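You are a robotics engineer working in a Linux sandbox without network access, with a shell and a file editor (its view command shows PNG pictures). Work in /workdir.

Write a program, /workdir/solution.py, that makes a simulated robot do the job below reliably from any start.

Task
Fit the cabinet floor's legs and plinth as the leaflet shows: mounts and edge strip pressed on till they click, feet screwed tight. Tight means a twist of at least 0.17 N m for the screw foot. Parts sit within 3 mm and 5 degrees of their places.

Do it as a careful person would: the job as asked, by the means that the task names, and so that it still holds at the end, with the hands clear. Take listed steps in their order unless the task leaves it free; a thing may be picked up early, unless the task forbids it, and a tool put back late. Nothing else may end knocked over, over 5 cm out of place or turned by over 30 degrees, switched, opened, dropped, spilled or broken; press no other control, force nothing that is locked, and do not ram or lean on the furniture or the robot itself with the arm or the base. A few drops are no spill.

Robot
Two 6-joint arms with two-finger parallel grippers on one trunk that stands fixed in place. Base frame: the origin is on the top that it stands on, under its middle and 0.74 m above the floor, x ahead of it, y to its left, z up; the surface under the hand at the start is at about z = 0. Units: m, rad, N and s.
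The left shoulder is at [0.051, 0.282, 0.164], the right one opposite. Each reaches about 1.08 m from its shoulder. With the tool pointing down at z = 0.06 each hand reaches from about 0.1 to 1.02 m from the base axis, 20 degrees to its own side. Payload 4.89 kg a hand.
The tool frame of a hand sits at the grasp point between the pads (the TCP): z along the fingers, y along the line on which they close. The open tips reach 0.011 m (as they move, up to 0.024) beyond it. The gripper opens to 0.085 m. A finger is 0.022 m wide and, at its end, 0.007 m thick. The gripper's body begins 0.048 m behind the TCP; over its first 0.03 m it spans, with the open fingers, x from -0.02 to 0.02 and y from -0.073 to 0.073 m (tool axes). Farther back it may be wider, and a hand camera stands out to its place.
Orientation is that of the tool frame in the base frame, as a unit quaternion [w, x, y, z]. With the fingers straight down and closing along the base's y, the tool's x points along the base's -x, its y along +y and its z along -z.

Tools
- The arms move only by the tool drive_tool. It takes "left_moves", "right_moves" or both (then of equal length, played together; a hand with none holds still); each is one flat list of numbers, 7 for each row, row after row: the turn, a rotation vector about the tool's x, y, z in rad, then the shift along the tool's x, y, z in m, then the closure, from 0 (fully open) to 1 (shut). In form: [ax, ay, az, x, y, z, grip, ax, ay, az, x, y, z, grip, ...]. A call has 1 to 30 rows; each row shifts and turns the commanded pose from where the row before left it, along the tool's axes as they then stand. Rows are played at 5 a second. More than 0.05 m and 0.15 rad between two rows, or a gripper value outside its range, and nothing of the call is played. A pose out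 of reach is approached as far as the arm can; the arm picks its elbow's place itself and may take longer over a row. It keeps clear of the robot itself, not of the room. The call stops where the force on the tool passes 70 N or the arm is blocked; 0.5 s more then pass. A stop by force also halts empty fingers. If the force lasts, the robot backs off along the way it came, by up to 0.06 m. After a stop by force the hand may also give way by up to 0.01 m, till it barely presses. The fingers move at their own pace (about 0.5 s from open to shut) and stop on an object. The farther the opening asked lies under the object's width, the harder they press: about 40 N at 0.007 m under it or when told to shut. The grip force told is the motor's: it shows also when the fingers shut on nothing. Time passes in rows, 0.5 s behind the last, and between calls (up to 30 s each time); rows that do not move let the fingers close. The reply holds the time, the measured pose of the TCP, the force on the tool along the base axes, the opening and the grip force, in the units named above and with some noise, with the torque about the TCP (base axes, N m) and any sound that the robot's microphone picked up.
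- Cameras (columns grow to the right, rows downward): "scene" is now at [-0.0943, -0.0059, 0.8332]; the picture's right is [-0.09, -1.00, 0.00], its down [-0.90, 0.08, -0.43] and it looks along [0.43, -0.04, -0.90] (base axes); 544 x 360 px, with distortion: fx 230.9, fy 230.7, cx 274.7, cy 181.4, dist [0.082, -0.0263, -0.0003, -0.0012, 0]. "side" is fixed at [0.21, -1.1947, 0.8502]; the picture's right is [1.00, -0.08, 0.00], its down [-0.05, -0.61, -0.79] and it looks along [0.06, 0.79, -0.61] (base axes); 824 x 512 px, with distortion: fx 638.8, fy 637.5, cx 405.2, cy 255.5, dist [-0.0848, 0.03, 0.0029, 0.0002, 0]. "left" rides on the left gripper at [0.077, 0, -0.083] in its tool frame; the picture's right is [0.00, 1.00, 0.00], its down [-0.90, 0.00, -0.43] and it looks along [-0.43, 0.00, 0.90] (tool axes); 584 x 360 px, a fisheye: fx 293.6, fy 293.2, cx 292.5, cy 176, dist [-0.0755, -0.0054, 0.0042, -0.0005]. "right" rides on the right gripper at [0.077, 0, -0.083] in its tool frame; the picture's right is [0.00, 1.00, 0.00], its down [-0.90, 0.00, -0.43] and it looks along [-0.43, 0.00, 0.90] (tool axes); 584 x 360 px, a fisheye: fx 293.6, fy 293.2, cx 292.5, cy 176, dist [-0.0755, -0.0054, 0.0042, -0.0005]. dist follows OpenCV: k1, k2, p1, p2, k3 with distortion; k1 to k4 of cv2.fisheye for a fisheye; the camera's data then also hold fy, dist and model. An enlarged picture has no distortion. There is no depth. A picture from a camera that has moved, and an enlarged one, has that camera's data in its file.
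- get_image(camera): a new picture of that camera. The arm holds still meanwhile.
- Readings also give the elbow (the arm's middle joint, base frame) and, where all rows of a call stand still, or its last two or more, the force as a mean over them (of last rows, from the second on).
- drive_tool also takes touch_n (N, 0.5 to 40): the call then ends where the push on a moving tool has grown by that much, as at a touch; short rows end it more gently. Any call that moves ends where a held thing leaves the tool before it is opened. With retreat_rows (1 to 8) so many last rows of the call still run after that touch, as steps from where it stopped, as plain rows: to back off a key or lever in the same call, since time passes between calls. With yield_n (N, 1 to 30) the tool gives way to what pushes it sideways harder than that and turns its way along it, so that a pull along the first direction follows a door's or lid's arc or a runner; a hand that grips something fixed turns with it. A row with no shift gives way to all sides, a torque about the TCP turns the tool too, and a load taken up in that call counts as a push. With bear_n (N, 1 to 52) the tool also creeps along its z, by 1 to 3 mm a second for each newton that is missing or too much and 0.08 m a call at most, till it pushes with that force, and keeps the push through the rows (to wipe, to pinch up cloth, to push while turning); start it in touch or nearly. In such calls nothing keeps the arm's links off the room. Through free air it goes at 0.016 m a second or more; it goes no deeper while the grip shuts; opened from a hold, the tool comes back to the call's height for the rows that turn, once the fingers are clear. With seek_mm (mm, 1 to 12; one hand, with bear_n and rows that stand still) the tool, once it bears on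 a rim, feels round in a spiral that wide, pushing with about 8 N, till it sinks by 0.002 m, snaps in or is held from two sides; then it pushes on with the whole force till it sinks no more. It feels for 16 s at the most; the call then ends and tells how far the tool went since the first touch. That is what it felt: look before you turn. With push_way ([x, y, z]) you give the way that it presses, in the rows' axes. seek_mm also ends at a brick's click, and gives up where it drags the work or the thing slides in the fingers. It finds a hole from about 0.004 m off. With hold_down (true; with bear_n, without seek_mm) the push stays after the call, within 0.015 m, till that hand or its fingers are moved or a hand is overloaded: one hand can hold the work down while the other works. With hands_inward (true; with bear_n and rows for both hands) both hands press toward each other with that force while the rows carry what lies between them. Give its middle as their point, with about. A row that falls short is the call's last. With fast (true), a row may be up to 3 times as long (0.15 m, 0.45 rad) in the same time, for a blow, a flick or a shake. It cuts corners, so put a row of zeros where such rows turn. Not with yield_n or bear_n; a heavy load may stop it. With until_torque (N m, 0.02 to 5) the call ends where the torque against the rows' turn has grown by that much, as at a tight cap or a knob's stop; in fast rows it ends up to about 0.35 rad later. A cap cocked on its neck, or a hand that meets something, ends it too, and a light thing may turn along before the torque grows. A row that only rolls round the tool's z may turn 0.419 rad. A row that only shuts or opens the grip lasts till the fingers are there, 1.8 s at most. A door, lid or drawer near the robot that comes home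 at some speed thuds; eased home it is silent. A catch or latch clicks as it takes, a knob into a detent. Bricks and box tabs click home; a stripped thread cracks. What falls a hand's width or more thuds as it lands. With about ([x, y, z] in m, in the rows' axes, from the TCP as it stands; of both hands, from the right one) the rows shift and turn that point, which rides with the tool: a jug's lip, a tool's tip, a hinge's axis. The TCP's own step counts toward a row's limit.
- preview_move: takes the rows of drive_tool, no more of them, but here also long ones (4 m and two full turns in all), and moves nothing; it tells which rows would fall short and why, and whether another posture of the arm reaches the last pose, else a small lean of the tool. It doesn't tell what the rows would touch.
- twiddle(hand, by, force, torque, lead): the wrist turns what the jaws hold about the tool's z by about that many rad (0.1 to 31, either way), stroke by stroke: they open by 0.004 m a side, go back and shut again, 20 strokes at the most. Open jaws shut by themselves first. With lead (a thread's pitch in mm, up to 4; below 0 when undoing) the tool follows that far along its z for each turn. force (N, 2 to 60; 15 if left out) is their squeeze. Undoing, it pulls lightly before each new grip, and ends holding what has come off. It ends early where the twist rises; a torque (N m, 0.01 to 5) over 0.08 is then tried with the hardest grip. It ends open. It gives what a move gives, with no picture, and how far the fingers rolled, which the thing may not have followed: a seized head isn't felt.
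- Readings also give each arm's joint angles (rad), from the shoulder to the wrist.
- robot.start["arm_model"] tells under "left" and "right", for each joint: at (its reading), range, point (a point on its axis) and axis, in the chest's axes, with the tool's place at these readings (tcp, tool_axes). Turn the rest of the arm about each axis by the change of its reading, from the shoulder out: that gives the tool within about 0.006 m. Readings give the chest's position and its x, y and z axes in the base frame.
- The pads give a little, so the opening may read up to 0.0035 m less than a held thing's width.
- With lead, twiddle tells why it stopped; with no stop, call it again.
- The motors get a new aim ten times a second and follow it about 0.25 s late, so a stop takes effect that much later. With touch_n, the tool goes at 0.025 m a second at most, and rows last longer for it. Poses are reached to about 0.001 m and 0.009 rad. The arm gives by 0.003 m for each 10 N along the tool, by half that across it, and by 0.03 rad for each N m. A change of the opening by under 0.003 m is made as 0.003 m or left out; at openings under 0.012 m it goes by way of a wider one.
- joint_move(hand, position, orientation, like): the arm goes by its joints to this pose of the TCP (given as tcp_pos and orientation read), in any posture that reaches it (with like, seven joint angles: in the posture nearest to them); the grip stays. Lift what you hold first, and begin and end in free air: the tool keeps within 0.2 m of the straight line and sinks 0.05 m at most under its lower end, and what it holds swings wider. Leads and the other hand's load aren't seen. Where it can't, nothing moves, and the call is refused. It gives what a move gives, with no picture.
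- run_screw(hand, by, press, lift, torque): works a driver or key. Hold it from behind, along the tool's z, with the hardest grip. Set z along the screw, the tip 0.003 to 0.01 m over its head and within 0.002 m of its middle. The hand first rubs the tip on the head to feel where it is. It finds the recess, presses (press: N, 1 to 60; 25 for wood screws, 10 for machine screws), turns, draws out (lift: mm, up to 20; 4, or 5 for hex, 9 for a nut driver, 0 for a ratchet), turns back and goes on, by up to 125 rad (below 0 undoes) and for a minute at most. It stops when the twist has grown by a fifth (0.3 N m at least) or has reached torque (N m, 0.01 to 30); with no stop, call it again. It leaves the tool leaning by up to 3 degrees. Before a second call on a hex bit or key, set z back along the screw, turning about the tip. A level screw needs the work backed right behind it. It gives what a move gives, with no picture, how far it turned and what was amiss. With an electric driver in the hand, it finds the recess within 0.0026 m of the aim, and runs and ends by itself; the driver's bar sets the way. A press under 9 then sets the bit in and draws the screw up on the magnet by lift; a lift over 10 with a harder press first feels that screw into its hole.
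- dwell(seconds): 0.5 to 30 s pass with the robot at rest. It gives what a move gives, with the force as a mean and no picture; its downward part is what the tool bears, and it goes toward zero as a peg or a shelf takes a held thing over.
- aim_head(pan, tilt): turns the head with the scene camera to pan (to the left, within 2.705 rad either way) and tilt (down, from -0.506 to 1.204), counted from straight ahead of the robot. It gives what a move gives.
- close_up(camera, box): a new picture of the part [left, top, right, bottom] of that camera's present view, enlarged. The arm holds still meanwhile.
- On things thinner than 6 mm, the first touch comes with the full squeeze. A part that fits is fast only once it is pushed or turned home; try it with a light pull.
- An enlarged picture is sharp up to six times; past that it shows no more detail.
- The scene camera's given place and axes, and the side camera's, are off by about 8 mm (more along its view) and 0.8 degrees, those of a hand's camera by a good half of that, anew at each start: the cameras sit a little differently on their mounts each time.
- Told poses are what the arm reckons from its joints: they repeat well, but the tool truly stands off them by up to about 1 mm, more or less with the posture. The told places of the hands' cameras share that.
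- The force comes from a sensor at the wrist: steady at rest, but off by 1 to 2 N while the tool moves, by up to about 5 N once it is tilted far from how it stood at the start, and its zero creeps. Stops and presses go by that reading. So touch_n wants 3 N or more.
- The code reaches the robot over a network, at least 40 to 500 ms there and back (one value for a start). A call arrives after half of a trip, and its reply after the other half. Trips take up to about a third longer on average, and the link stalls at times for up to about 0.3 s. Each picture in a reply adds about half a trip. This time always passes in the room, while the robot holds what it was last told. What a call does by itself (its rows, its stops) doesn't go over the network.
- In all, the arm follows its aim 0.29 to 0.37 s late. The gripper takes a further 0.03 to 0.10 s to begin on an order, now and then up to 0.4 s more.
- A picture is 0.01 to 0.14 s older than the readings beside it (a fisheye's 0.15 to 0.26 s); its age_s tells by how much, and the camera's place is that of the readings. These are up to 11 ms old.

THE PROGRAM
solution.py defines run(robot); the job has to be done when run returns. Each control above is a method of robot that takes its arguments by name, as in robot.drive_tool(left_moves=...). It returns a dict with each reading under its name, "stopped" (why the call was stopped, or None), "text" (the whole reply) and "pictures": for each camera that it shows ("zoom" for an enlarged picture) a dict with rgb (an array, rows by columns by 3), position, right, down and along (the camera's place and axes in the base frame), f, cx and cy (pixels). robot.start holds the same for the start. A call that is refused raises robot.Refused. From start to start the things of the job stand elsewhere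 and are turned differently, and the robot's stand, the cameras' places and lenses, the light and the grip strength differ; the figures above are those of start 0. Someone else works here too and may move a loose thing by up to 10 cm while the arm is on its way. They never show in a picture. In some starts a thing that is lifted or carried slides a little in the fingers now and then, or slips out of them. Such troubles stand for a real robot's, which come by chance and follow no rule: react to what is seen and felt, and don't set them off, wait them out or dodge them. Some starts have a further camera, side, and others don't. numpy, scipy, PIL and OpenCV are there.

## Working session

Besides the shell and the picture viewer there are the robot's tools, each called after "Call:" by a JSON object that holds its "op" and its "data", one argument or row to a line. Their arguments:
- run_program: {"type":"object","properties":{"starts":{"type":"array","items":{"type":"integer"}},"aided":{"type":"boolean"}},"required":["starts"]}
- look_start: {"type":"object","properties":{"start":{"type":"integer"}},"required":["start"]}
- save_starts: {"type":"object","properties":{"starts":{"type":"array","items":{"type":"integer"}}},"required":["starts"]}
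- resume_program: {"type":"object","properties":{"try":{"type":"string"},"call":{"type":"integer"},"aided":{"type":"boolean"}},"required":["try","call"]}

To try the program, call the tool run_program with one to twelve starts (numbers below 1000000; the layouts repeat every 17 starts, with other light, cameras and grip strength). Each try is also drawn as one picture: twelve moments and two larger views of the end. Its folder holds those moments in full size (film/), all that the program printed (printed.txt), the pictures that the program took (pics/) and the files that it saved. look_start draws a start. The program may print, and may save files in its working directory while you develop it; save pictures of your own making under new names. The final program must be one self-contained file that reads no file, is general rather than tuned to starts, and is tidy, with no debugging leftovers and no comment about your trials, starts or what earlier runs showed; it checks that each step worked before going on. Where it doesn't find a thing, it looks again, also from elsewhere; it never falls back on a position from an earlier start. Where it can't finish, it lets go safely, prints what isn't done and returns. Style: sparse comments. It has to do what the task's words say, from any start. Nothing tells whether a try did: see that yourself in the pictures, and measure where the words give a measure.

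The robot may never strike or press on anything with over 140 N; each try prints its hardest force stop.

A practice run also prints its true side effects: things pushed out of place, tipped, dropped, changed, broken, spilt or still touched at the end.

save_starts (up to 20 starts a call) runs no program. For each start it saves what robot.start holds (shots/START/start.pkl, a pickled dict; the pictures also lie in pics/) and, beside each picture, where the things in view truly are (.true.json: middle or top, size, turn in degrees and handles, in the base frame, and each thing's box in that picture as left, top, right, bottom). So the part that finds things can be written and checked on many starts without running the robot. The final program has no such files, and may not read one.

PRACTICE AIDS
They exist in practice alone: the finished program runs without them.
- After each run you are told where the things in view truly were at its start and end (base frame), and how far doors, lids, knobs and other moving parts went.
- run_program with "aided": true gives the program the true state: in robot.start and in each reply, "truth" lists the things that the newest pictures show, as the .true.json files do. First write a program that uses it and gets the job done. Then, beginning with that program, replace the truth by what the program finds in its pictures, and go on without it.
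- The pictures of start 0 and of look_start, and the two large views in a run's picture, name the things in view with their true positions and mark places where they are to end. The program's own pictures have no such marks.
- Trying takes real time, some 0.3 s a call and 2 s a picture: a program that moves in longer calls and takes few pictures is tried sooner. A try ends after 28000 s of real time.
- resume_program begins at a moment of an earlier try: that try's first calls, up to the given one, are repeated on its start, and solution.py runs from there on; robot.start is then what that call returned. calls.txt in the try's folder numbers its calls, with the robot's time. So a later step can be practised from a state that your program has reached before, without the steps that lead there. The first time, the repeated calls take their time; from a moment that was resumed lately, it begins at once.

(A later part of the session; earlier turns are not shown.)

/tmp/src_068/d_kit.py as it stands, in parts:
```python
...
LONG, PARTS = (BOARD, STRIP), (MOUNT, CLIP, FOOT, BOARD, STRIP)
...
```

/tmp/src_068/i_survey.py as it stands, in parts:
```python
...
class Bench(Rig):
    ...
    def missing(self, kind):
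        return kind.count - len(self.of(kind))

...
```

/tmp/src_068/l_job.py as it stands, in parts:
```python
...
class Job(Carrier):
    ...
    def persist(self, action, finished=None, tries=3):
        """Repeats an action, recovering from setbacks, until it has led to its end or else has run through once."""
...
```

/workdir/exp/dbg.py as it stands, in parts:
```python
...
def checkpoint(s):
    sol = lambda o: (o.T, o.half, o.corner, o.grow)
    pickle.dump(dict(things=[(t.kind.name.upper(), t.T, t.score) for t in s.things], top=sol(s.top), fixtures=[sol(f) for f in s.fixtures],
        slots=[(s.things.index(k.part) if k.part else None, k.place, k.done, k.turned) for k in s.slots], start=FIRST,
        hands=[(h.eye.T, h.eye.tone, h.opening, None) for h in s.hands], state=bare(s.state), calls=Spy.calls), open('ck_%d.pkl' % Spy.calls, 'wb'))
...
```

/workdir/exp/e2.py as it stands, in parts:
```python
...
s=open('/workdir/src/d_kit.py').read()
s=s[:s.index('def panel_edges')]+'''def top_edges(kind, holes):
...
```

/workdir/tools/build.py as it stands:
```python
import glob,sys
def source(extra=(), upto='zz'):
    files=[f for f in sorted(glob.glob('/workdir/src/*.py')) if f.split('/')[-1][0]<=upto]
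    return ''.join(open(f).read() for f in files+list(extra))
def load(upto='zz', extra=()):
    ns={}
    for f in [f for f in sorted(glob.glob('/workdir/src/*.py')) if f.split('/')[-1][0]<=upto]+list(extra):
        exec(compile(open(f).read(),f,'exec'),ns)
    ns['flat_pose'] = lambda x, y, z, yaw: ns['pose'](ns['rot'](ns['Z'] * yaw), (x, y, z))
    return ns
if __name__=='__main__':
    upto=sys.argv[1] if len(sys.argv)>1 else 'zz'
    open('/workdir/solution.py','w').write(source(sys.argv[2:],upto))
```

View /workdir/runs/068_start205/film.png

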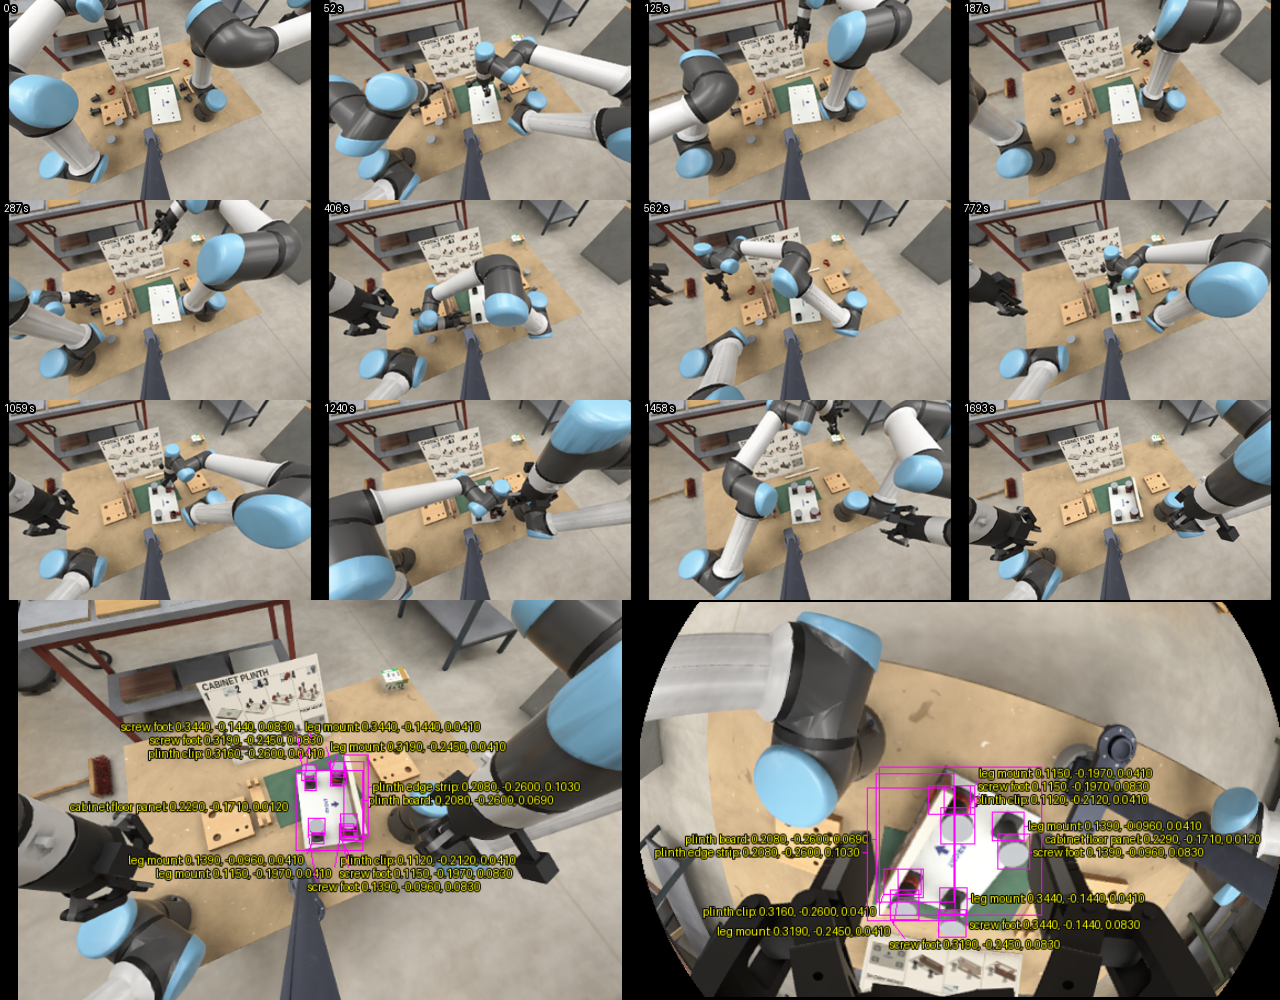

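```bash
cd /workdir && cat src/e_view.py src/g_find.py
```

```text
# ---------------------------------------------------------------- pictures

def above(value, level, soft):
    return np.clip(0.5 + (value - level) / (2 * soft), 0, 1)


# Each rule takes brightness, redness and yellowness as log ratios, with the bare bench at zero.
COLOURS = {
    "bench": lambda l, a, b: above(-np.abs(a), -0.08, 0.02) * above(-np.abs(b), -0.1, 0.02),
    "dark": lambda l, a, b: above(-1.22 * np.exp(l) - a - b, -0.58, 0.08) * above(a - b, -0.12, 0.05),
    "grey": lambda l, a, b: above(-b - 0.05 * l, 0.1, 0.035) * above(a - b, -0.08, 0.04) * above(l, -1.2, 0.2),
    "pale": lambda l, a, b: np.maximum(COLOURS["grey"](l, a, b), 0.45 * above(-np.abs(a + 0.06), -0.08, 0.02)
                                       * above(-np.abs(b + 0.07), -0.08, 0.02) * above(l, -0.6, 0.1)),
    "white": lambda l, a, b: above(l, -0.12, 0.12) * above(-a - b, 0.15, 0.06),
    "red": lambda l, a, b: above(a, 0.22, 0.07) * above(a - b, 0.14, 0.04),
    "brown": lambda l, a, b: above(a - b, 0.07, 0.03) * above(a, -0.02, 0.03) * above(-a, -0.28 + 0.08 * l, 0.06),
    "wood": lambda l, a, b: above(l, -0.15, 0.15) * above(b, -0.2, 0.05),
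    "blue": lambda l, a, b: above(-b, 0.42, 0.08),
    "light": lambda l, a, b: above(l, -1, 2),
    "warmth": lambda l, a, b: above(a + b + 0.2 * l, -0.3, 0.5),
}


class Eye:
    """How a hand's camera really sits, relative to where it is said to be, and the tone in which it shows the bench."""

    def __init__(self):
        self.T, self.tone, self.casts = np.eye(4), np.array([5.24, 0.13, 0.23]), []

    def adapt(self, shades):
        """Tells which pixels are bare bench, the warmest large area in the first pictures, and takes their tone."""
        lit = shades[(shades[..., 0] > 4.4) & (shades[..., 0] + shades[..., 1] < 5.54)]
        if len(self.casts) < 7 and len(lit):
            warmth = lit[:, 1] + lit[:, 2]
            self.casts.append(np.median(lit[np.abs(warmth - np.quantile(warmth, 0.75, method="lower")) < 0.05], 0))
        cast = np.median(self.casts or [self.tone], 0)
        bench = (np.abs(shades - (5.1, cast[1], cast[2] + 0.03)) < (0.7, 0.09, 0.14)).all(2)
        if bench.mean() > 0.04:
            self.tone = np.median(shades[bench], 0)
        return bench


class View:
    """A picture with its camera's place and a map of each colour; the map "open" leaves out the robot's own body."""

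    def __init__(self, picture, told, eye, robot):
        self.told, self.eye, self.robot = told, eye, robot
        self.focal = np.array([picture["f"], picture.get("fy", picture["f"])])
        self.centre = np.array([picture["cx"], picture["cy"]])
        self.bend = picture["dist"] if picture.get("model") == "fisheye" else None
        rgb = cv2.GaussianBlur(np.asarray(picture["rgb"], np.float32), (0, 0), 0.7)
        r, g, b = cv2.split(np.log(rgb + 4))
        shades = np.dstack([g, r - g, g - b])
        bench = eye.adapt(shades[2::4, 2::4])
        light, red, yellow = cv2.split(shades - np.float32(eye.tone))
        glare = (rgb[..., 0] > 246) & (yellow > -0.1) & (red < 0)
        red[glare], bench = 0, bench | glare[2::4, 2::4]
        spread = lambda m: cv2.GaussianBlur(np.float32(m), (0, 0), self.focal[0] / 28)
        light -= cv2.resize(spread(light[2::4, 2::4] * bench) / (spread(bench) + 0.02), g.shape[::-1])
        self.rgb = np.uint16(256 * rgb)
        self.maps = {name: np.uint8(255 * rule(light, red, yellow) + 0.5) for name, rule in COLOURS.items()}
        self.maps["unclipped"] = np.uint8(255 * (rgb[..., 1] < 250))
        self.mask()

    @property
    def T(self):
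        return self.told @ self.eye.T

    def project(self, pts):
        T = self.T
        c = (pts - T[:3, 3]) @ T[:3, :3]
        if self.bend is None:
            return c[..., :2] / np.maximum(c[..., 2:], 1e-3) * self.focal + self.centre
        r = np.hypot(c[..., 0], c[..., 1]) + 1e-12
        t = np.minimum(np.arctan2(r, c[..., 2]), 1.6)
        return c[..., :2] * (t * np.polyval([*self.bend[::-1], 1], t * t) / r)[..., None] * self.focal + self.centre

    def mask(self):
        mask = self.maps["open"] = np.zeros(self.rgb.shape[:2], np.uint8)
        cv2.circle(mask, np.int32(self.centre), 2000 if self.bend is None else int(0.95 * self.focal[0]), 255, -1)
        mask[:2] = mask[-2:] = mask[:, :2] = mask[:, -2:] = 0
        for s in self.robot:
            beads = apply(s.T, np.outer(np.linspace(-1, 1, 1 + math.ceil(4 * s.half[2] / s.grow)), s.half))
            way = beads - self.T[:3, 3]
            far = np.linalg.norm(way, axis=1)
            for uv, d, ahead in zip(self.project(beads), far, way @ self.T[:3, 2]):
                if ahead > 0.2 * d and d > 1.2 * s.grow:
                    cv2.circle(mask, np.int32(uv.round()), int(self.focal[0] * math.asin(s.grow / d) + 4), 0, -1)

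    def shows(self, name, uv):
        return sample(self.maps[name], uv) / np.float32(255)


def sample(image, uv):
    uv = np.asarray(uv, np.float32)
    out = cv2.remap(image, uv.reshape(len(uv), -1, 2), None, cv2.INTER_LINEAR)
    return out.reshape(uv.shape[:-1] + image.shape[2:])


RAY = 0.003 + 0.3 * np.linspace(0, 1, 36) ** 2.2


def hidden(pts, camera, solids, steps=RAY):
    """Whether a solid lies on the line of sight to each point."""
    if not len(pts) or not solids:
        return np.zeros(len(pts), bool)
    way = camera - pts
    steps = np.minimum(steps, np.linalg.norm(way, axis=1, keepdims=True))
    return (gaps(solids, pts[:, None] + unit(way)[:, None] * steps[..., None], most=1e-4) < 0).any(1)


# ---------------------------------------------------------------- finding things by their silhouettes

def level_grid(centre, cell, half):
    x, y = np.meshgrid(*(np.arange(-n, n + 1) * cell for n in half))
    return np.add(centre, np.dstack([x, y, 0 * x]))


def find_bench(views):
    """The rectangle of the plane z = 0 that holds the most bench and the least of anything else."""
    grid = level_grid((0.35, 0, 0), 0.01, (65, 100)).reshape(-1, 3)
    seen = shown = 0
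    for view in views:
        uv = view.project(grid)
        bench = view.shows("bench", uv)
        clear = view.shows("open", uv) * np.maximum(view.shows("unclipped", uv), bench)
        seen, shown = seen + clear, shown + clear * bench
    votes, options = (shown - 0.35 * seen) / np.maximum(seen, 1), []
    for angle in np.radians(np.arange(-44, 46, 2)):
        cells = np.int32((grid @ rot(Z * angle))[:, :2] / 0.01 + 150.5)
        table = np.bincount(cells @ (300, 1), votes, 300 * 300).reshape(300, 300)
        spans = [(0, 300), (120, 180)]
        for axis in 0, 1, 0, 1:
            total = np.r_[0, np.cumsum(np.moveaxis(table, axis, 0)[:, slice(*spans[1 - axis])].sum(1))]
            end = (total - np.minimum.accumulate(total)).argmax()
            spans[axis] = end - total[end::-1].argmin(), end
        options.append((table[slice(*spans[0]), slice(*spans[1])].sum(), angle, (np.array(spans) - 150.5) * 0.01))
    _, angle, (x, y) = max(options, key=lambda o: o[0])
    return box(x + (0.01, -0.01), y + (0.01, -0.01), 1).at(spin(angle))


def stands_out(kind, panel, view, uv):
    """Tells a grey thing from the white panel under it: the strip is warmer in tone, a foot is colder."""
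    top = view.project(apply(panel.T, level_grid((0, 0, 0), 0.01, (14, 9))))
    tones = view.shows("warmth", top)[view.shows("white", top) * view.shows("open", top) > 0.9]
    lead = view.shows("warmth", uv) - np.median(tones) if len(tones) else 0
    return above(lead, 0.045, 0.025) if kind is STRIP else above(-lead, 0.07, 0.03)


class Layers:
    """What the views show of one colour, laid on a level grid through the height of a kind of thing."""

    def __init__(self, kind, views, bench, known, centre, span):
        self.kind, self.cell = kind, min(0.001 + kind.radius / 50, 0.006) * (2 if np.max(span) > 0.3 else 1)
        self.centre = np.array([*centre[:2], apply(kind.rests[0], kind.middle)[2]])
        self.half = int((1.4 * kind.radius + 0.012) / self.cell)
        self.span = np.int32(np.broadcast_to(span, 2) / self.cell)
        grid = level_grid(self.centre, self.cell, self.span + self.half)
        panel = [t for t in known if t.kind is PANEL and kind in PARTS]
        under = [t for t in posts(kind, known) if np.linalg.norm((t.centre() - self.centre)[:2]) < 0.03]
        known = [t for t in known if t.kind is not BLOCK and t not in panel + under]
        known += [Thing(RIM, t.T) for t in panel if kind.colour in ("brown", "grey")]
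        known += [Thing(TUBE, t.T) for t in under]
        self.layers = []
        for view in views:
            camera, uv = view.T[:3, 3], view.project(grid)
            far, height = np.linalg.norm(grid - camera, axis=2), camera[2] - self.centre[2]
            weight = view.shows("open", uv) * above(height / far, 0.5, 0.1) * 0.4 / far
            if height > self.centre[2] + 0.05 and weight.max() > 0.1:
                weight *= bench.distance(camera + (grid - camera) * camera[2] / height) < 0
                for things, grow in (known, 0.002), ([t for t in known if t.kind in (LEAFLET, CARTON)], 0.015):
                    shadow = self.shadow(things, camera, far.shape)
                    weight *= cv2.dilate(shadow, None, iterations=math.ceil(grow / self.cell)) == 0
                shown = view.shows(kind.colour, uv)
                if panel and kind.colour == "grey":
                    shown *= np.where(self.shadow(panel, camera, far.shape), stands_out(kind, panel[0], view, uv), 1)
                self.layers.append((camera, np.float32(weight), np.float32(weight * shown)))
        self.layers = sorted(self.layers, key=lambda layer: -layer[1].sum())[:4 if np.max(span) < 0.3 else None]

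    def shadow(self, things, camera, shape):
        mask = np.zeros(shape, np.uint8)
        for thing in things:
            for pts in thing.kind.corners:
                p = apply(thing.T, pts) - camera
                p = camera + p * ((self.centre[2] - camera[2]) / np.minimum(p[:, 2:], -0.03))
                p = (p - self.centre)[:, :2] / self.cell + (shape[1] // 2, shape[0] // 2)
                cv2.fillConvexPoly(mask, cv2.convexHull(np.int32(p * 16)), 1, cv2.LINE_8, 4)
        return mask

    def merge(self):
        weight, shown = (sum(layer[k] for layer in self.layers) for k in (1, 2))
        seen = np.minimum(weight / 0.5, 1)
        self.layers = [(self.centre + 100 * Z, seen, seen * (shown / (weight + 1e-6)) ** 2)]

    def overlap(self, T):
        """For each shift of the pose over the grid, how well the silhouettes cover the colour, from 0 to 1."""
        thing, size = Thing(self.kind, moved(T, self.centre * (1, 1, 0))), 2 * self.half + 1
        both = either = least = 0
        for camera, weight, shown in self.layers:
            mask = np.float32(self.shadow([thing], camera, (size, size)))
            rim = cv2.dilate(mask, None, iterations=int((0.008 + self.kind.radius / 20) / self.cell))
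            mask = (mask + cv2.erode(mask, None)) / 2
            both = both + cv2.matchTemplate(shown, mask, cv2.TM_CCORR)
            spilt = cv2.matchTemplate(shown, rim - mask, cv2.TM_CCORR)
            either = either + cv2.matchTemplate(weight, mask, cv2.TM_CCORR) + spilt
            least += 0.6 * mask.sum() / len(self.layers)
        return both / np.maximum(either, least + 1)

    def best(self, poses):
        """The score and pose of the best match among the poses and all their shifts."""
        scores = np.array([self.overlap(T) for T in poses])
        return self.pick(poses, scores)[:2]

    def slide(self, T):
        """The pose, moved along the thing's length to where it covers the most of the colour."""
        reach, length = int(0.35 / self.cell), round(2 * self.kind.radius / self.cell)
        pts = apply(T, self.kind.middle + np.outer(np.arange(-reach, reach + 1) * self.cell, X))
        cells = (pts - self.centre)[:, :2] / self.cell + self.span + self.half
        votes = sum(sample(shown - 0.5 * weight, cells) for _, weight, shown in self.layers)
        cover = np.convolve(votes, np.ones(length), "same")
        return T @ shift(self.cell * (np.flatnonzero(cover > cover.max() - 0.5).mean() - reach - (1 - length % 2) / 2))

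    def pick(self, poses, scores):
        k, row, col = np.unravel_index(scores.argmax(), scores.shape)
        x, y = self.centre[:2] + ((col, row) - self.span) * self.cell
        return scores.max(), moved(poses[k], (x, y, 0)), row, col


def turned(kind, rest, arc):
    """The rest at headings so close that the thing's ends move by arc from one to the next."""
    period = kind.period if abs(rest[2, 2]) > 0.999 else 2 * math.pi
    n = max(1, round(period * kind.radius / arc))
    return [spin(period * k / n) @ rest for k in range(n)]


def spots(kind, views, bench, known, count):
    """Likely poses of a kind of thing anywhere on the bench, the best first."""
    layers = Layers(kind, views, bench, known, (0.36, 0), (0.46, 0.8))
    if not layers.layers:
        return []
    layers.merge()
    poses = turned(kind, kind.rests[0], 0.04 if kind.radius < 0.1 or kind is LEAFLET else 0.012)
    scores, out = np.array([layers.overlap(T) for T in poses]), []
    while len(out) < count + 6:
        score, T, row, col = layers.pick(poses, scores)
        if score < 0.12:
            break
        out.append(T)
        n = int(min(1.1 * kind.radius, 0.1) / layers.cell)
        scores[:, max(0, row - n):row + n, max(0, col - n):col + n] = 0
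    return out


def facing_views(thing, views, most=5):
    ways = [view.T[:3, 3] - thing.centre() for view in views]
    near = sorted(range(len(views)), key=lambda k: np.linalg.norm(ways[k]))
    return [views[k] for k in near if unit(ways[k])[2] > 0.4][:most + 3]


def hollowness(T, views):
    """By how much more than a closed face the middle of a strip's underside is darker than both its rims."""
    pts, contrasts = apply(T, level_grid((0, 0, 0), 0.0074, (19, 1))), []
    for view in views:
        uv, way = view.project(pts), view.T[:3, 3] - pts[1]
        shown = (view.shows("open", uv).min(0) > 0.99) & (way @ T[:3, 2] < -1.1 * (way * way).sum(1) - 0.02)
        shade = 4 * view.shows("light", uv)[:, shown]
        contrasts += list(np.minimum(shade[0], shade[2]) - shade[1])
    return np.median(contrasts) - 0.07 - 0.13 * abs(T[2, 2]) if len(contrasts) > 8 else 0


def open_side(T, views):
    """The strip's pose or the same turned over, whichever has its channel where the views show it."""
    return max(T, T @ pose(tipped(180), (0, 0, 0.015)), key=lambda T: hollowness(T, views))


def settle(thing, views, bench, known):
    """The thing as fitted to the views, with a score from 0 to 1; it keeps its tilt unless it clearly lies askew."""
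    kind, fits, axes = thing.kind, [], rot(Z * yaw_of(thing.T))
    level = kind is PANEL or kind is BOARD and thing.T[2, 2] > 0.99
    for tilt, lift in [(0.008, 0.0008), (0.15, 0.004)][:1 if level else 2]:
        seen = Thing(kind, thing.T)
        seen.views = views
        spread = [0.008 if kind is STRIP else tilt, tilt, 0.2, 0.005, 0.005, lift]
        counts = fit([seen], views, [s for t in known for s in t.solids()], spread, 0.006, axes)
        layers = Layers(kind, views, bench, known, seen.centre(), 0)
        if counts.any() and layers.layers:
            seen.score = 0.6 * layers.best([moved(seen.T, seen.centre() * (-1, -1, 0))])[0] + 0.4 * support(counts)
            seen.score += 25 * min(seen.bottom() + 0.003, 0) * (kind is not PANEL)
            seen.backing = support(counts[:1])
        if kind is STRIP:
            seen.T = open_side(seen.T, views)
            seen.score += 0.3 * min(hollowness(seen.T, views), 0.15)
        fits.append(seen)
        if seen.score > 0.85:
            break
    return max(fits, key=lambda t: t.score + 0.04 * (t is fits[0]))


def refine(thing, views, bench, known):
    """The settled thing. A clip has much the same outline upside down, but then shows its channel's smooth back."""
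    seen = settle(thing, views, bench, known)
    near = [view for view in views if np.linalg.norm(view.T[:3, 3] - seen.centre()) < 0.33]
    if seen.kind is not CLIP or abs(seen.T[2, 2]) < 0.9 or not near:
        return seen
    turn = inv(CLIP.rests[0]) @ spin(math.pi) @ CLIP.rests[1]
    twin = settle(Thing(CLIP, seen.T @ (turn if seen.T[2, 2] > 0 else inv(turn))), views, bench, known)
    over, upright = sorted((seen, twin), key=lambda t: t.T[2, 2])
    back = apply(over.T, level_grid((0, -0.036, 0), 0.0015, (4, 6)))
    ribs = [np.ptp(4 * view.shows("light", uv).mean(1)) for view in near for uv in [view.project(back)]
            if view.shows("open", uv).min() > 0.99 and view.shows("red", uv).mean() > 0.7]
    if not ribs:
        return seen
    return over if over.score - upright.score > 2 * (np.median(ribs) - 0.25) else upright


def propped(kind, T):
    """Poses near a given one in which a mount or a long thing might lean or lie on other things."""
    R = T[:3, :3]
    if kind is MOUNT:
        level = unit(np.cross(Z, R[:, 2]) + 1e-3 * X)
        turns = [rot(Z * yaw) @ rot(level * tip) @ R @ rot(Z * roll)
                 for yaw in (-0.25, 0, 0.25) for tip in (-0.25, 0, 0.25) for roll in np.arange(8) * math.pi / 8]
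        return [kind.resting(R @ rot(Z * math.pi * (R[2, 1] < 0)), lift) for R in turns for lift in (0, 0.006)]
    level, rolls = unit(np.cross(Z, R[:, 0])), (-0.25, 0, 0.25) if kind is BOARD else (0,)
    turns = [rot(Z * yaw) @ rot(level * tip) @ R @ rot(X * roll) for yaw in (-0.04, 0, 0.04) for roll in rolls
             for tip in (-0.3, -0.16, -0.07, 0, 0.07, 0.16, 0.3)]
    return [kind.resting(R, lift) for R in turns for lift in (0, 0.021, 0.111)]


def prop_up(thing, views, bench, known):
    """The thing, or one that leans or lies on something if that explains the pictures better."""
    kind, things = thing.kind, [thing]
    layers = Layers(kind, views, bench, known, thing.centre(), 0.008 if kind is MOUNT else 0.12)
    if thing.score < 0.82 and layers.layers:
        for _, T in ranked(layers.best([T]) for T in propped(kind, thing.T))[:4]:
            things.append(refine(Thing(kind, T), facing_views(Thing(kind, T), views), bench, known))
    return max(things, key=lambda t: t.score + 0.04 * (kind is BOARD and t is thing))


def posts(kind, known):
    """The upright mounts onto which a thing of this kind may have fallen."""
    return [t for t in known if kind is CLIP and t.kind is MOUNT and t.T[2, 2] > 0.99]


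def perches(post):
    """Poses about the origin of a clip on an upright mount: slid down, or wedged at the top either way up."""
    rests = [shift(z=post.T[2, 3] + z) @ pose(tipped(tilt)) for z, tilt in ((0.0045, 0), (0.039, 18), (0.058, 165))]
    return [[spin(turn) @ rest for turn in np.arange(0, 6.2, 0.26)] for rest in rests]


def identify(kind, views, bench, known, T, fallen=False):
    """The thing that best explains the pictures near a likely pose; a long one may have fallen over if so told."""
    look = lambda T, span: Layers(kind, views, bench, known, apply(T, kind.middle), span)

    def fitted(score, T):
        thing = Thing(kind, T, score)
        if score < 0.3 or kind in (LEAFLET, CARTON):
            return thing
        return refine(thing, facing_views(thing, views), bench, known)

    def aligned(rest, T, layers):
        for step in (0.15, 0.05, 0.02) if kind is LEAFLET else (0.04, 0.015):
            ends = (0, math.pi) if step > 0.1 else (0,)
            score, T = layers.best([spin(yaw_of(T) + k * step + end) @ rest for k in range(-3, 4) for end in ends])
            T = layers.slide(T) if kind is STRIP else T
            layers = look(T, 0.03)
        return score, T

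    layers = look(T, 0.012 + kind.radius * (0.5 if kind is STRIP or fallen and kind is BOARD else 0.2))
    if not layers.layers:
        return Thing(kind, T)
    if kind.radius < 0.05:
        below = [t.T[2, 3] + t.kind.corners[0][:, 2].max() for t in known if t.kind in (PANEL, BLOCK)
                 and t.solids()[0].distance(layers.centre * (1, 1, 0) + 0.01 * Z) < 0]
        rests = kind.rests + [moved(rest, Z * level) for level in below[:1] for rest in kind.rests[:5]]
        trials = ranked(layers.best(turned(kind, rest, 0.012)) for rest in rests)
        things = [fitted(*trial) for trial in trials[:3] if trial[0] > trials[0][0] - 0.12]
        for post in posts(kind, known) * fallen:
            layers = Layers(kind, views, bench, known, post.centre(), 0.004)
            if layers.layers and np.linalg.norm((post.T - T)[:2, 3]) < 0.08:
                things += [fitted(*layers.best(poses)) for poses in perches(post)]
    else:
        things = [fitted(*aligned(kind.rests[0], T, layers))]
        if fallen and things[0].score < 0.88:
            things += [fitted(*trial) for trial in ranked(aligned(rest, T, layers) for rest in kind.rests[1:])[:2]]
    best = max(things, key=lambda t: t.score + 0.015 * (kind in LONG and t is things[0]))
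    return prop_up(best, views, bench, known) if kind is MOUNT and best.score > 0.5 else best


def find(kind, views, bench, known, count, fallen=False):
    """Up to count things of a kind that are not among the known ones."""
    found = []
    for T in [post.T for post in posts(kind, known)] * fallen + spots(kind, views, bench, known, count):
        sure = [t for t in found if t.score > 0.76]
        if len(sure) >= count:
            break
        thing = identify(kind, views, bench, known + sure, T, fallen)
        rivals = [t for t in found if np.linalg.norm(thing.centre() - t.centre()) < min(0.8 * kind.radius, 0.1)]
        if thing.score > max([0.3] + [t.score for t in rivals]):
            found = [t for t in found if t not in rivals] + [thing]
    found = sorted(found, key=lambda t: -t.score)[:count + 1]
    return [prop_up(t, views, bench, known) for t in found[:1]] + found[1:] if fallen and kind in LONG else found


def find_blocks(views, bench, known):
    """The wooden blocks, which have the bench's colour and are told by the pattern of their holes."""
    cell, seen, dark = 0.003, 0.2, 0
    grid, patch = level_grid((0.36, 0, 0.024), cell, (150, 270)), level_grid((0, 0, 0), cell, (28, 28))
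    for view in views:
        uv, way = view.project(grid), grid - view.T[:3, 3]
        weight = view.shows("open", uv) * above(-unit(way)[..., 2], 0.7, 0.1)
        dent = cv2.morphologyEx(4 * view.shows("light", uv), cv2.MORPH_BLACKHAT, np.ones((13, 13)))
        seen, dark = seen + weight, dark + weight * above(dent, 0.2, 0.15)
    poses, holes = turned(BLOCK, np.eye(4), 0.006), [cylinder(r, 1, x, y) for x, y, r in SOCKETS]
    scores, best, found = np.full(dark.shape, -1.0), np.zeros(dark.shape, int), []
    for k, T in enumerate(poses):
        inner = np.float32(above(-gaps(holes, patch @ T[:3, :3]), 0, cell / 2))
        rim = cv2.dilate(inner, None, iterations=3) - inner
        match = cv2.filter2D(np.float32(dark / seen), -1, inner / inner.sum() - rim / rim.sum())
        best[match > scores], scores = k, np.maximum(scores, match)
    scores *= bench.distance(grid) < -0.05
    blockers, spread = [s for t in known for s in t.solids()], (0.002, 0.002, 0.06, 0.005, 0.005, 0.0002)
    for _ in range(BLOCK.count + 3):
        row, col = np.unravel_index(scores.argmax(), scores.shape)
        block = Thing(BLOCK, moved(poses[best[row, col]], grid[row, col] * (1, 1, 0)))
        block.score = support(fit([block], facing_views(block, views), blockers, spread, 0.005))
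        scores *= np.linalg.norm(grid - grid[row, col], axis=2) > (0.14 if block.score > 0.5 else 0.03)
        found.append(block)
    return [t for t in sorted(found, key=lambda t: -t.score)[:BLOCK.count] if t.score > 0.5]
```

```bash
cd /workdir && cat src/f_fit.py; sed -n 1,98p src/d_kit.py; cat runs/068_start205/pics/004_*.json | head -c 900; ls runs/068_start205/pics | sed -n 9,40p | tr '\n' ' '; cat tools/dev.py | head -60
```

```text
# ---------------------------------------------------------------- fitting a shape to the edges in pictures

def outline(thing, view, others):
    """The visible points of a thing's outline, with the outward way of each in the picture."""
    camera, e = view.T[:3, 3], thing.kind.edges
    facing = np.einsum("ijk,ik->ij", e[:, 1:3], apply(inv(thing.T), camera) - e[:, 0]) > 0
    e = e[facing[:, 0] != facing[:, 1]] @ thing.T[:3, :3].T
    pts = e[:, 0] + thing.T[:3, 3]
    if len(pts):
        uv = view.project(pts)
        keep = np.unique(np.floor(uv / 3) @ (1, 4096), return_index=True)[1]
        keep = keep[view.shows("open", uv[keep]) > 0.99]
        e, pts = e[keep], pts[keep]
    out = unit(np.cross(camera - pts, e[:, 4]))
    out *= np.sign((out * e[:, 3]).sum(1))[:, None]
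    keep = ~hidden(pts, camera, others)
    if len(thing.kind.solids) > 1:
        keep &= ~hidden(pts + 0.0012 * out, camera, thing.solids(), np.arange(-0.06, 0.06, 0.003))
    pts, along, out = pts[keep], unit(e[keep, 4]), out[keep]
    uv = view.project(pts)
    normal = unit((view.project(pts + 1e-4 * along) - uv)[:, ::-1] * (1, -1))
    return pts, normal * np.sign(((view.project(pts + 1e-4 * out) - uv) * normal).sum(1))[:, None]


def find_edges(view, pts, normal, colour, reach):
    """Offset, in pixels along each normal, of the best step out of the colour; NaN where there is none."""
    reach = np.clip(reach * view.focal[0] / np.linalg.norm(pts - view.T[:3, 3], axis=1, keepdims=True), 2.5, 30)
    s = np.arange(-int(reach.max()) - 4, int(reach.max()) + 5)
    uv = view.project(pts)[:, None] + normal[:, None] * s[:, None]
    step = np.linalg.norm(np.gradient(sample(view.rgb, uv) / np.float32(256), axis=1), axis=2)
    inside, clear = view.shows(colour, uv), view.shows("open", uv)
    before, after = (np.roll(inside, 2 * k, 1) + np.roll(inside, 3 * k, 1) for k in (1, -1))
    peak = (step >= np.roll(step, 1, 1)) & (step > np.roll(step, -1, 1)) & (np.abs(s) <= reach) & (clear > 0.99)
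    score = peak * np.sqrt(step) * before / 2 * (1 - 0.35 * after) * np.exp(-0.7 * (s / reach) ** 2)
    i, j = np.arange(len(pts)), np.clip(score.argmax(1), 1, len(s) - 2)
    a, b, c = step[i, j - 1], step[i, j], step[i, j + 1]
    offset = s[j] + (a - c) / np.minimum(2 * (a - 2 * b + c), -1e-6)
    return np.where((score[i, j] > 0.5) & (b > 2.5), offset, np.nan), reach[:, 0]


def fit(things, views, others, spread, reach=0.008, axes=np.eye(3), eyes=()):
    """Moves the things as one body onto their edges. spread is the doubt beforehand: three turns and three
    shifts in the given axes. Any eyes are calibrated as well. Returns, for each view, the points that were
    looked for and those that were found."""
    first = 6 + 6 * len(eyes)
    doubt = np.r_[spread, ([0.01] * 3 + [0.005] * 3) * len(eyes), ([0.0004] * 3 + [0.4]) * len(views)]
    x, counts = np.zeros(len(doubt)), np.zeros((len(views), 2))
    for span in reach * np.array([1, 0.7, 0.4, 0.2, 0.1, 0.1]):
        rows, misses, scales, weights, owner = [], [], [], [], []
        pivot = things[0].centre()
        counts[:] = 0
        for k, view in enumerate(views):
            for thing in things:
                pts, normal = outline(thing, view, others + [s for t in things if t is not thing for s in t.solids()])
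                if len(pts) < 3:
                    continue
                slope = np.column_stack([((view.project(pts + 1e-5 * d) - view.project(pts)) * normal).sum(1) * 1e5
                                         for d in np.eye(3)])
                miss, pixels = find_edges(view, pts, normal, thing.kind.sides, span)
                J = np.zeros((len(pts), len(x)))
                J[:, :6] = np.hstack([np.cross(pts - pivot, slope) @ axes, slope @ axes])
                if view.eye in eyes:
                    R, at = view.T[:3, :3], 6 + 6 * eyes.index(view.eye)
                    J[:, at:at + 6] = -np.hstack([np.cross(pts - view.T[:3, 3], slope) @ R, slope @ R])
                J[:, first + 4 * k:][:, :4] = np.column_stack([slope, np.full(len(pts), thing is things[0])])
                ok = ~np.isnan(miss)
                counts[k, 0] += len(pts)
                rows.append(J[ok])
                misses.append((miss - J[:, first:] @ x[first:])[ok])
                scales.append(np.maximum(0.25 * pixels[ok], 0.6))
                weights.append(np.full(ok.sum(), 4 * min(1, 40 / len(pts))))
                owner.append(np.full(ok.sum(), k))
        if not rows:
            break
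        J, miss, scale, weight, owner = map(np.concatenate, (rows, misses, scales, weights, owner))
        step = np.zeros(len(x))
        for _ in range(5):
            w = weight * (0.6 / scale) ** 2 / (1 + ((miss - J @ step) / scale) ** 2)
            step = np.linalg.solve(J.T @ (J * w[:, None]) + np.diag(doubt ** -2), J.T @ (w * miss) - x / doubt ** 2)
        x += step
        counts[:, 1] = np.bincount(owner, np.abs(miss - J @ step) < 1.2, len(views))
        change = shift(*pivot) @ pose(rot(axes @ step[:3]), axes @ step[3:6]) @ shift(*-pivot)
        for thing in things:
            thing.T = change @ thing.T
        for eye, d in zip(eyes, step[6:first].reshape(-1, 6)):
            eye.T = eye.T @ pose(rot(d[:3]), d[3:])
    return counts


def support(counts):
    return counts[:, 1].sum() / (counts[:, 0].sum() + 5)


def ranked(trials):
    return sorted(trials, key=lambda trial: -trial[0])


def find_ends(things, views, others):
    """Moves long things along their length onto their ends and tells how far; a far shift has to show clearly."""
    before, spread, trials = things[0].T, np.array([1e-4, 1e-4, 1e-4, 0.005, 1e-4, 1e-4]), []
    for far in 0.018 * np.arange(-6, 7):
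        body = [Thing(t.kind, moved(t.T, far * before[:3, 0])) for t in things]
        sought, found = fit(body, views, others, spread, 0.012, before[:3, :3]).sum(0)
        if not far or found > 0.65 * sought and apart(before, body[0].T)[0] > 0.011:
            trials.append((2 * found - sought - 15 * bool(far), body))
    for thing, seen in zip(things, ranked(trials)[0][1]):
        thing.T = seen.T
    return apart(before, things[0].T)[0]


# ---------------------------------------------------------------- the kit and its surroundings

class Kind:
    """A shape with its colour, the turn after which it looks the same, and how many there are."""

    def __init__(self, name, colour, solids, period, count=1, sides=None):
        self.name, self.colour, self.solids, self.period, self.count = name, colour, solids, period, count
        self.sides = sides or colour
        self.corners = [s.corners() for s in solids]
        pts = np.vstack(self.corners)
        self.middle = (pts.min(0) + pts.max(0)) / 2
        self.radius = np.linalg.norm(pts - self.middle, axis=1).max()
        self.edges = np.vstack([s.edges(0.0015 if self.radius < 0.1 else 0.003) for s in solids])
        self.rests = [self.resting(np.eye(3))]
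        self.stable = list(self.rests)

    def resting(self, R, level=0.0):
        """The pose, centred over the origin, in which the thing touches a level surface."""
        T = pose(R, -R @ self.middle)
        return moved(T, Z * (level - apply(T, np.vstack(self.corners))[:, 2].min()))

    def balls(self, T):
        """Small balls over the thing's surface, for checking the way while it is carried."""
        pts = self.edges[:, 0]
        pts = pts[np.unique(np.floor(pts / 0.012 + 0.5), axis=0, return_index=True)[1]]
        return np.column_stack([apply(T, pts), np.tile((0.0015, 0.001), (len(pts), 1))])


class Thing:
    def __init__(self, kind, T, score=0.0):
        self.kind, self.T, self.views, self.score, self.backing = kind, T, [], score, 0.0
        self.doubted = False

    def centre(self):
        return apply(self.T, self.kind.middle)

    def bottom(self):
        return apply(self.T, np.vstack(self.kind.corners))[:, 2].min()

    def solids(self, grow=0.0):
        return [s.at(self.T, grow) for s in self.kind.solids]


def tipped(degrees, roll=0.0):
    return rot(X * math.radians(degrees)) @ rot(Z * math.radians(roll))


SEATS = [(x, y) for y in (-0.052, 0.052) for x in (-0.105, 0.105)]
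HOLES = [(x + side, y, 0.0056) for x, y in SEATS for side in (-0.016, 0.016)]
SOCKETS = [(x, y, r) for x, r in ((-0.0595, 0.0062), (-0.0275, 0.0062), (0.043, 0.0128)) for y in (-0.045, 0.045)]

PANEL = Kind("panel", "white", [box(0.15, 0.1, (-0.018, 0))], 2 * math.pi)
MOUNT = Kind("mount", "dark", [box(0.029, 0.021, (0, 0.0045), 0.008), cylinder(0.017, (0.0045, 0.05), bevel=(0, 0.001))]
             + [cylinder(0.005, (-0.011, 0), x, bevel=(0.0017, 0)) for x in (-0.016, 0.016)], math.pi, 4)
CLIP = Kind("clip", "red", [cylinder(0.022, (0, 0.022)), box(0.012, (-0.0486, -0.018), (0, 0.0035)),
                            box(0.012, (-0.0317, -0.028), (0, 0.03)), box(0.012, (-0.049, -0.0448), (0, 0.03))],
            2 * math.pi, 2)
FOOT = Kind("foot", "grey", [cylinder(0.0115, (0, 0.016), bevel=(0.002, 0)), cylinder(0.017, (0.016, 0.044)),
                             cylinder(0.0258, (0.044, 0.056))], 0, 4)
BOARD = Kind("board", "brown", [box(0.148, 0.006, (0, 0.078))], math.pi)
STRIP = Kind("strip", "grey", [box(0.1515, 0.00925, (0, 0.015))], math.pi, sides="pale")
BLOCK = Kind("block", "wood", [box(0.079, 0.079, (0, 0.024))], 2 * math.pi, 2)
CARTON = Kind("carton", "grey", [box(0.055, 0.04, (0, 0.06))], math.pi)
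LEAFLET = Kind("leaflet", "grey", [box(0.21, 0.002, (0, 0.297)).at(pose(tipped(-27), (0, -0.095, 0.001))),
                                   box(0.21, 0.0965, (0, 0.004))], 2 * math.pi)
RIM = Kind("rim", "brown", [box(0.15, (y, y), (-0.018, 0)) for y in (-0.1, 0.1)]
           + [box((x, x), 0.1, (-0.018, 0)) for x in (-0.15, 0.15)], math.pi)
TUBE = Kind("tube", "dark", [cylinder(0.015, (0.03, 0.05))], 0)
LONG, PARTS = (BOARD, STRIP), (MOUNT, CLIP, FOOT, BOARD, STRIP)
STAND = [box(0.108, 0.021, (-0.008, 0.02))]
PROP = [box(0.21, (0.02, 0.1), (0, 0.22)), box(0.21, (-0.035, 0.1), (0, 0.11))]

# The ways in which each thing may lie, the usual ones first.
PANEL.rests = [PANEL.resting(np.eye(3), 0.003)]
BOARD.rests = [BOARD.resting(np.eye(3), 0.008)] + [BOARD.resting(tipped(roll)) for roll in (0, 90, 30, -30, 60, -60)]
STRIP.rests += [STRIP.resting(tipped(roll)) for roll in (90, 180)]
FOOT.rests += [FOOT.resting(tipped(72)), FOOT.resting(tipped(180))]
MOUNT.rests = [MOUNT.resting(tipped(95)), MOUNT.resting(tipped(0), 0.013), MOUNT.resting(tipped(32)),
               MOUNT.resting(tipped(105, 90)), MOUNT.resting(tipped(180)), MOUNT.resting(tipped(90), 0.011)]
CLIP.rests += [CLIP.resting(tipped(*turns)) for turns in ((189, 0), (90, 78.5), (90, -78.5), (93, 0))]
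CLIP.stable = [CLIP.rests[0], CLIP.rests[4]]
MOUNT.stable = [MOUNT.rests[0], MOUNT.rests[2]]
FOOT.stable = FOOT.rests + [FOOT.resting(tipped(72, roll)) for roll in range(30, 180, 30)]


def top_edges(kind, holes):
    """The rim of a slab's top and of the holes in it."""
    top, way = kind.corners[0][:, 2].max(), ring(1, 0, 16)
    return np.vstack([kind.edges[kind.edges[:, 0, 2] > top - 1e-6]] + [
        np.stack([r * way + (x, y, top), 0 * way - Z, 0 * way + Z, -way, np.cross(Z, way)], 1) for x, y, r in holes])


# These rims also show against the slab's own side: the panel's brown front and all sides of a block.
PANEL.edges, BLOCK.edges = top_edges(PANEL, HOLES), top_edges(BLOCK, SOCKETS)
PANEL.edges[PANEL.edges[:, 0, 1] < -0.0999, 1] = -Z
BLOCK.edges[:, 1:3] = Z, -Z
005_right.json 005_right.png 009_right.json 009_right.png 012_left.json 012_left.png 016_left.json 016_left.png 019_right.json 019_right.png 021_right.json 021_right.png 024_right.json 024_right.png 026_right.json 026_right.png 029_right.json 029_right.png 031_right.json 031_right.png 035_left.json 035_left.png 038_left.json 038_left.png 040_left.json 040_left.png 043_left.json 043_left.png 046_left.json 046_left.png 048_left.json 048_left.png import sys,os; sys.path[:0]=['/workdir/tools']
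from data import *
from mont import mont
import build; globals().update(build.load())
from lay import truth
KINDS={'cabinet':PANEL,'leg mount':MOUNT,'plinth clip':CLIP,'screw foot':FOOT,'plinth board':BOARD,'plinth edge':STRIP}
def true_things(tr):
    out=[]
    for t in tr:
        for k,K in KINDS.items():
            if t['name'].startswith(k):
                T=flat_pose(*t['centre'],math.radians(t['yaw']))@pose(tipped(t['tilt']))@shift(*-K.middle)
                if not any(o.kind is K and np.linalg.norm(o.centre()-t['centre'])<0.012 for o in out): out.append(Thing(K,T))
    return out
def robot_mask(arms,q,side,gap=FULL_GAP):
    out=[capsule((0,0,0),(-0.1,0,0.85),0.045),capsule((0,0,0.01),(0,0,0.08),0.05)]
    for s,a in arms.items():
        T,links=a.links(q[s])
        out+=[capsule(p[0],r[0],rad*0.85) for p,r,rad in links[:9 if s!=side else 6]]+[capsule(a.shoulder*(1,1,0.1),a.shoulder,0.065)]
        b=ROUGH_HAND if s!=side else hand_balls(gap)
        out+=[Solid(T[0]@shift(*r[:3]),(0,0,0),grow=r[3]) for r in b if r[0]<0.04 or s!=side]
    return out
def survey_views(n,d):
    st=pickle.load(open(f'/workdir/shots/{n%17}/start.pkl','rb')); arms={s:Arm(s,st) for s in('left','right')}; eyes={s:Eye() for s in arms}
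    V=[View(p,eyes[p['side']],robot_mask(arms,p['q'],p['side'])) for p in d['views']]
    for v,p in zip(V,d['views']): v.tag=p['tag']
    return V,eyes
def draw(v,things,others=(),z=1,mask=True):
    im=v.rgb/256.; op=v.maps['open']/255.
    if mask: im=im*(1-(1-op[...,None])*np.array([0.5,0.5,0]))+(1-op[...,None])*np.array([0,0,50])
    im=cv2.resize(np.clip(im,0,255).astype(np.uint8),None,fx=z,fy=z,interpolation=cv2.INTER_CUBIC)
    for t in things:
        pts,n=outline(t,v,list(others)+[s for o in things if o is not t for s in o.solids()])
        for u in (v.project(pts)+0.5)*z-0.5: cv2.circle(im,np.int32(u*8),7,(0,255,0) if t.kind.colour in('dark','red','brown') else (255,0,255),-1,cv2.LINE_AA,3)
    return im
def calibrated(n,d):
    st=pickle.load(open(f'/workdir/shots/{n%17}/start.pkl','rb')); arms={s:Arm(s,st) for s in('left','right')}; eyes={s:Eye() for s in arms}
    for s,T in pickle.load(open('/workdir/exp/eyes.pkl','rb'))[n].items(): eyes[s].T=T
    V=[View(p,eyes[p['side']],robot_mask(arms,p['q'],p['side'])) for p in d['views']]
    for v,p in zip(V,d['views']): v.tag=p['tag']
    return V
def ortho(V,z,x=(-0.1,0.85),y=(-0.75,0.75),res=0.001,grid=0.05):
    gy,gx=np.meshgrid(np.arange(y[1],y[0],-res),np.arange(x[1],x[0],-res)); P=np.dstack([gx,gy,0*gx+z]); acc=0; W=1e-9
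    for v in V:
        uv=v.project(P); w=v.shows('open',uv)*(0.4/np.linalg.norm(P-v.T[:3,3],axis=2))**12*((v.T[2,3]-z)/np.linalg.norm(P-v.T[:3,3],axis=2))**20
        acc=acc+sample(v.rgb,uv)/256.*w[...,None]; W=W+w[...,None]
    im=(acc/W).astype(np.uint8)
    if grid:
        for a in np.arange(math.ceil(x[0]/grid)*grid,x[1],grid):
            r=int(round((x[1]-a)/res)); im[min(r,len(im)-1),::4]=(0,0,255); cv2.putText(im,'%d'%round(a*1000),(0,r),0,0.35,(0,0,255))
        for b in np.arange(math.ceil(y[0]/grid)*grid,y[1],grid):
            c=int(round((y[1]-b)/res)); im[::4,min(c,im.shape[1]-1)]=(0,0,255); cv2.putText(im,'%d'%round(b*1000),(c,10),0,0.35,(0,0,255))
    return im
def plan_picture(V,things,bench=None,res=0.0025,x=(-0.1,0.85),y=(-0.85,0.85)):
    im=ortho(V,0.02,x,y,res,0); px=lambda p: np.int32(np.column_stack([(y[1]-p[:,1])/res,(x[1]-p[:,0])/res]))
    if bench is not None: cv2.polylines(im,[cv2.convexHull(px(bench.corners()))],True,(255,255,0))
    for t in things:
        for c in t.kind.corners: cv2.polylines(im,[cv2.convexHull(px(apply(t.T,c)))],True,(255,0,255))
        cv2.putText(im,t.kind.name[:2]+('%d'%(100*t.score) if hasattr(t,'score') else ''),px(t.centre()[None])[0]+(8,-8),0,0.4,(0,0,255))
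    return imcat: 'runs/068_start205/pics/004_*.json': No such file or directory
```

```bash
cd /workdir && cat > exp/only_survey.py <<'E'

def _work(s):
    s.persist(s.survey); checkpoint(s)
Job.work = _work
Job.finish = lambda s: None
Job.faults = lambda s: ['missing ' + ' '.join(k.name for k in PARTS if s.missing(k))]
E
python tools/build.py zz exp/dbg.py exp/only_survey.py; cat exp/c4.py | head -30
```

```text
import sys; sys.path[:0]=['/workdir/tools']
from past import *
np.set_printoptions(precision=3,suppress=True,linewidth=170)
def surveyed(run):
    s=job_at(run,0); R=s.R
    last=min([int(l.split()[1][1:]) for l in open(f'runs/{run}/log.txt') if ' survey ' in l])
    for h in s.hands: h.eye.casts=[]
    s.views=[view_at(s,c) for c in images(s,1,last)]
    return s
if __name__=='__main__':
    s=surveyed(sys.argv[1]); known=s.of(BOARD)+s.of(LEAFLET)
    s.views=s.views[:14]
    P=Thing(PANEL,s.panel.T)
    f=find(BLOCK,s.views,s.top,known,2)
    for t in f: print(t.centre(),t.score,t.backing)
    V=facing_views(Thing(BLOCK,shift(0.33,0.35,0)),s.views)[:4]
    save([draw(v,f) for v in V]+[np.uint8(255*v.colour('wood'))[...,None].repeat(3,2) for v in V],4,(438,270))
```

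Call:
{"op": "run_program", "data": {
  "starts": [205],
  "aided": true
}}

```text
start 205: the program ran to its end; ended at 152 s after 43 calls; force stops 0; side effects: none; picture: runs/070_start205/film.png
truly, at the start (base frame, m): cabinet floor panel middle [0.228, -0.171, 0.012], turned -13.0 degrees; plinth clip middle [0.479, 0.163, 0.015], turned 53.0 degrees; plinth clip middle [0.513, -0.504, 0.015], turned -83.0 degrees; plinth board middle [0.34, 0.06, 0.047], turned 0.0 degrees; leg mount middle [0.344, 0.301, 0.02], turned 1.0 degrees; screw foot middle [0.108, 0.225, 0.028], turned 17.0 degrees; leg mount middle [0.298, -0.362, 0.02], turned 89.0 degrees; screw foot middle [0.192, -0.579, 0.028], turned 51.0 degrees; leg mount middle [0.444, 0.28, 0.02], turned -171.0 degrees; screw foot middle [0.196, 0.158, 0.028], turned 142.0 degrees; leg mount middle [0.195, -0.359, 0.02], turned -73.0 degrees; screw foot middle [0.343, -0.594, 0.028], turned 52.0 degrees; plinth edge strip middle [0.488, -0.268, 0.008], turned -92.0 degrees; leaflet middle [0.633, -0.103, 0.133], turned -89.0 degrees
truly, at the end (base frame, m): cabinet floor panel middle [0.228, -0.171, 0.012], turned -13.0 degrees; plinth clip middle [0.479, 0.163, 0.015], turned 53.0 degrees; plinth clip middle [0.513, -0.504, 0.015], turned -83.0 degrees; plinth board middle [0.34, 0.06, 0.047], turned 0.0 degrees; leg mount middle [0.344, 0.301, 0.02], turned 1.0 degrees; screw foot middle [0.108, 0.225, 0.028], turned 17.0 degrees; leg mount middle [0.298, -0.362, 0.02], turned 89.0 degrees; screw foot middle [0.192, -0.579, 0.028], turned 51.0 degrees; leg mount middle [0.444, 0.28, 0.02], turned -171.0 degrees; screw foot middle [0.196, 0.158, 0.028], turned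 142.0 degrees; leg mount middle [0.195, -0.359, 0.02], turned -73.0 degrees; screw foot middle [0.343, -0.594, 0.028], turned 52.0 degrees; plinth edge strip middle [0.488, -0.268, 0.008], turned -92.0 degrees
Not done: missing strip
```

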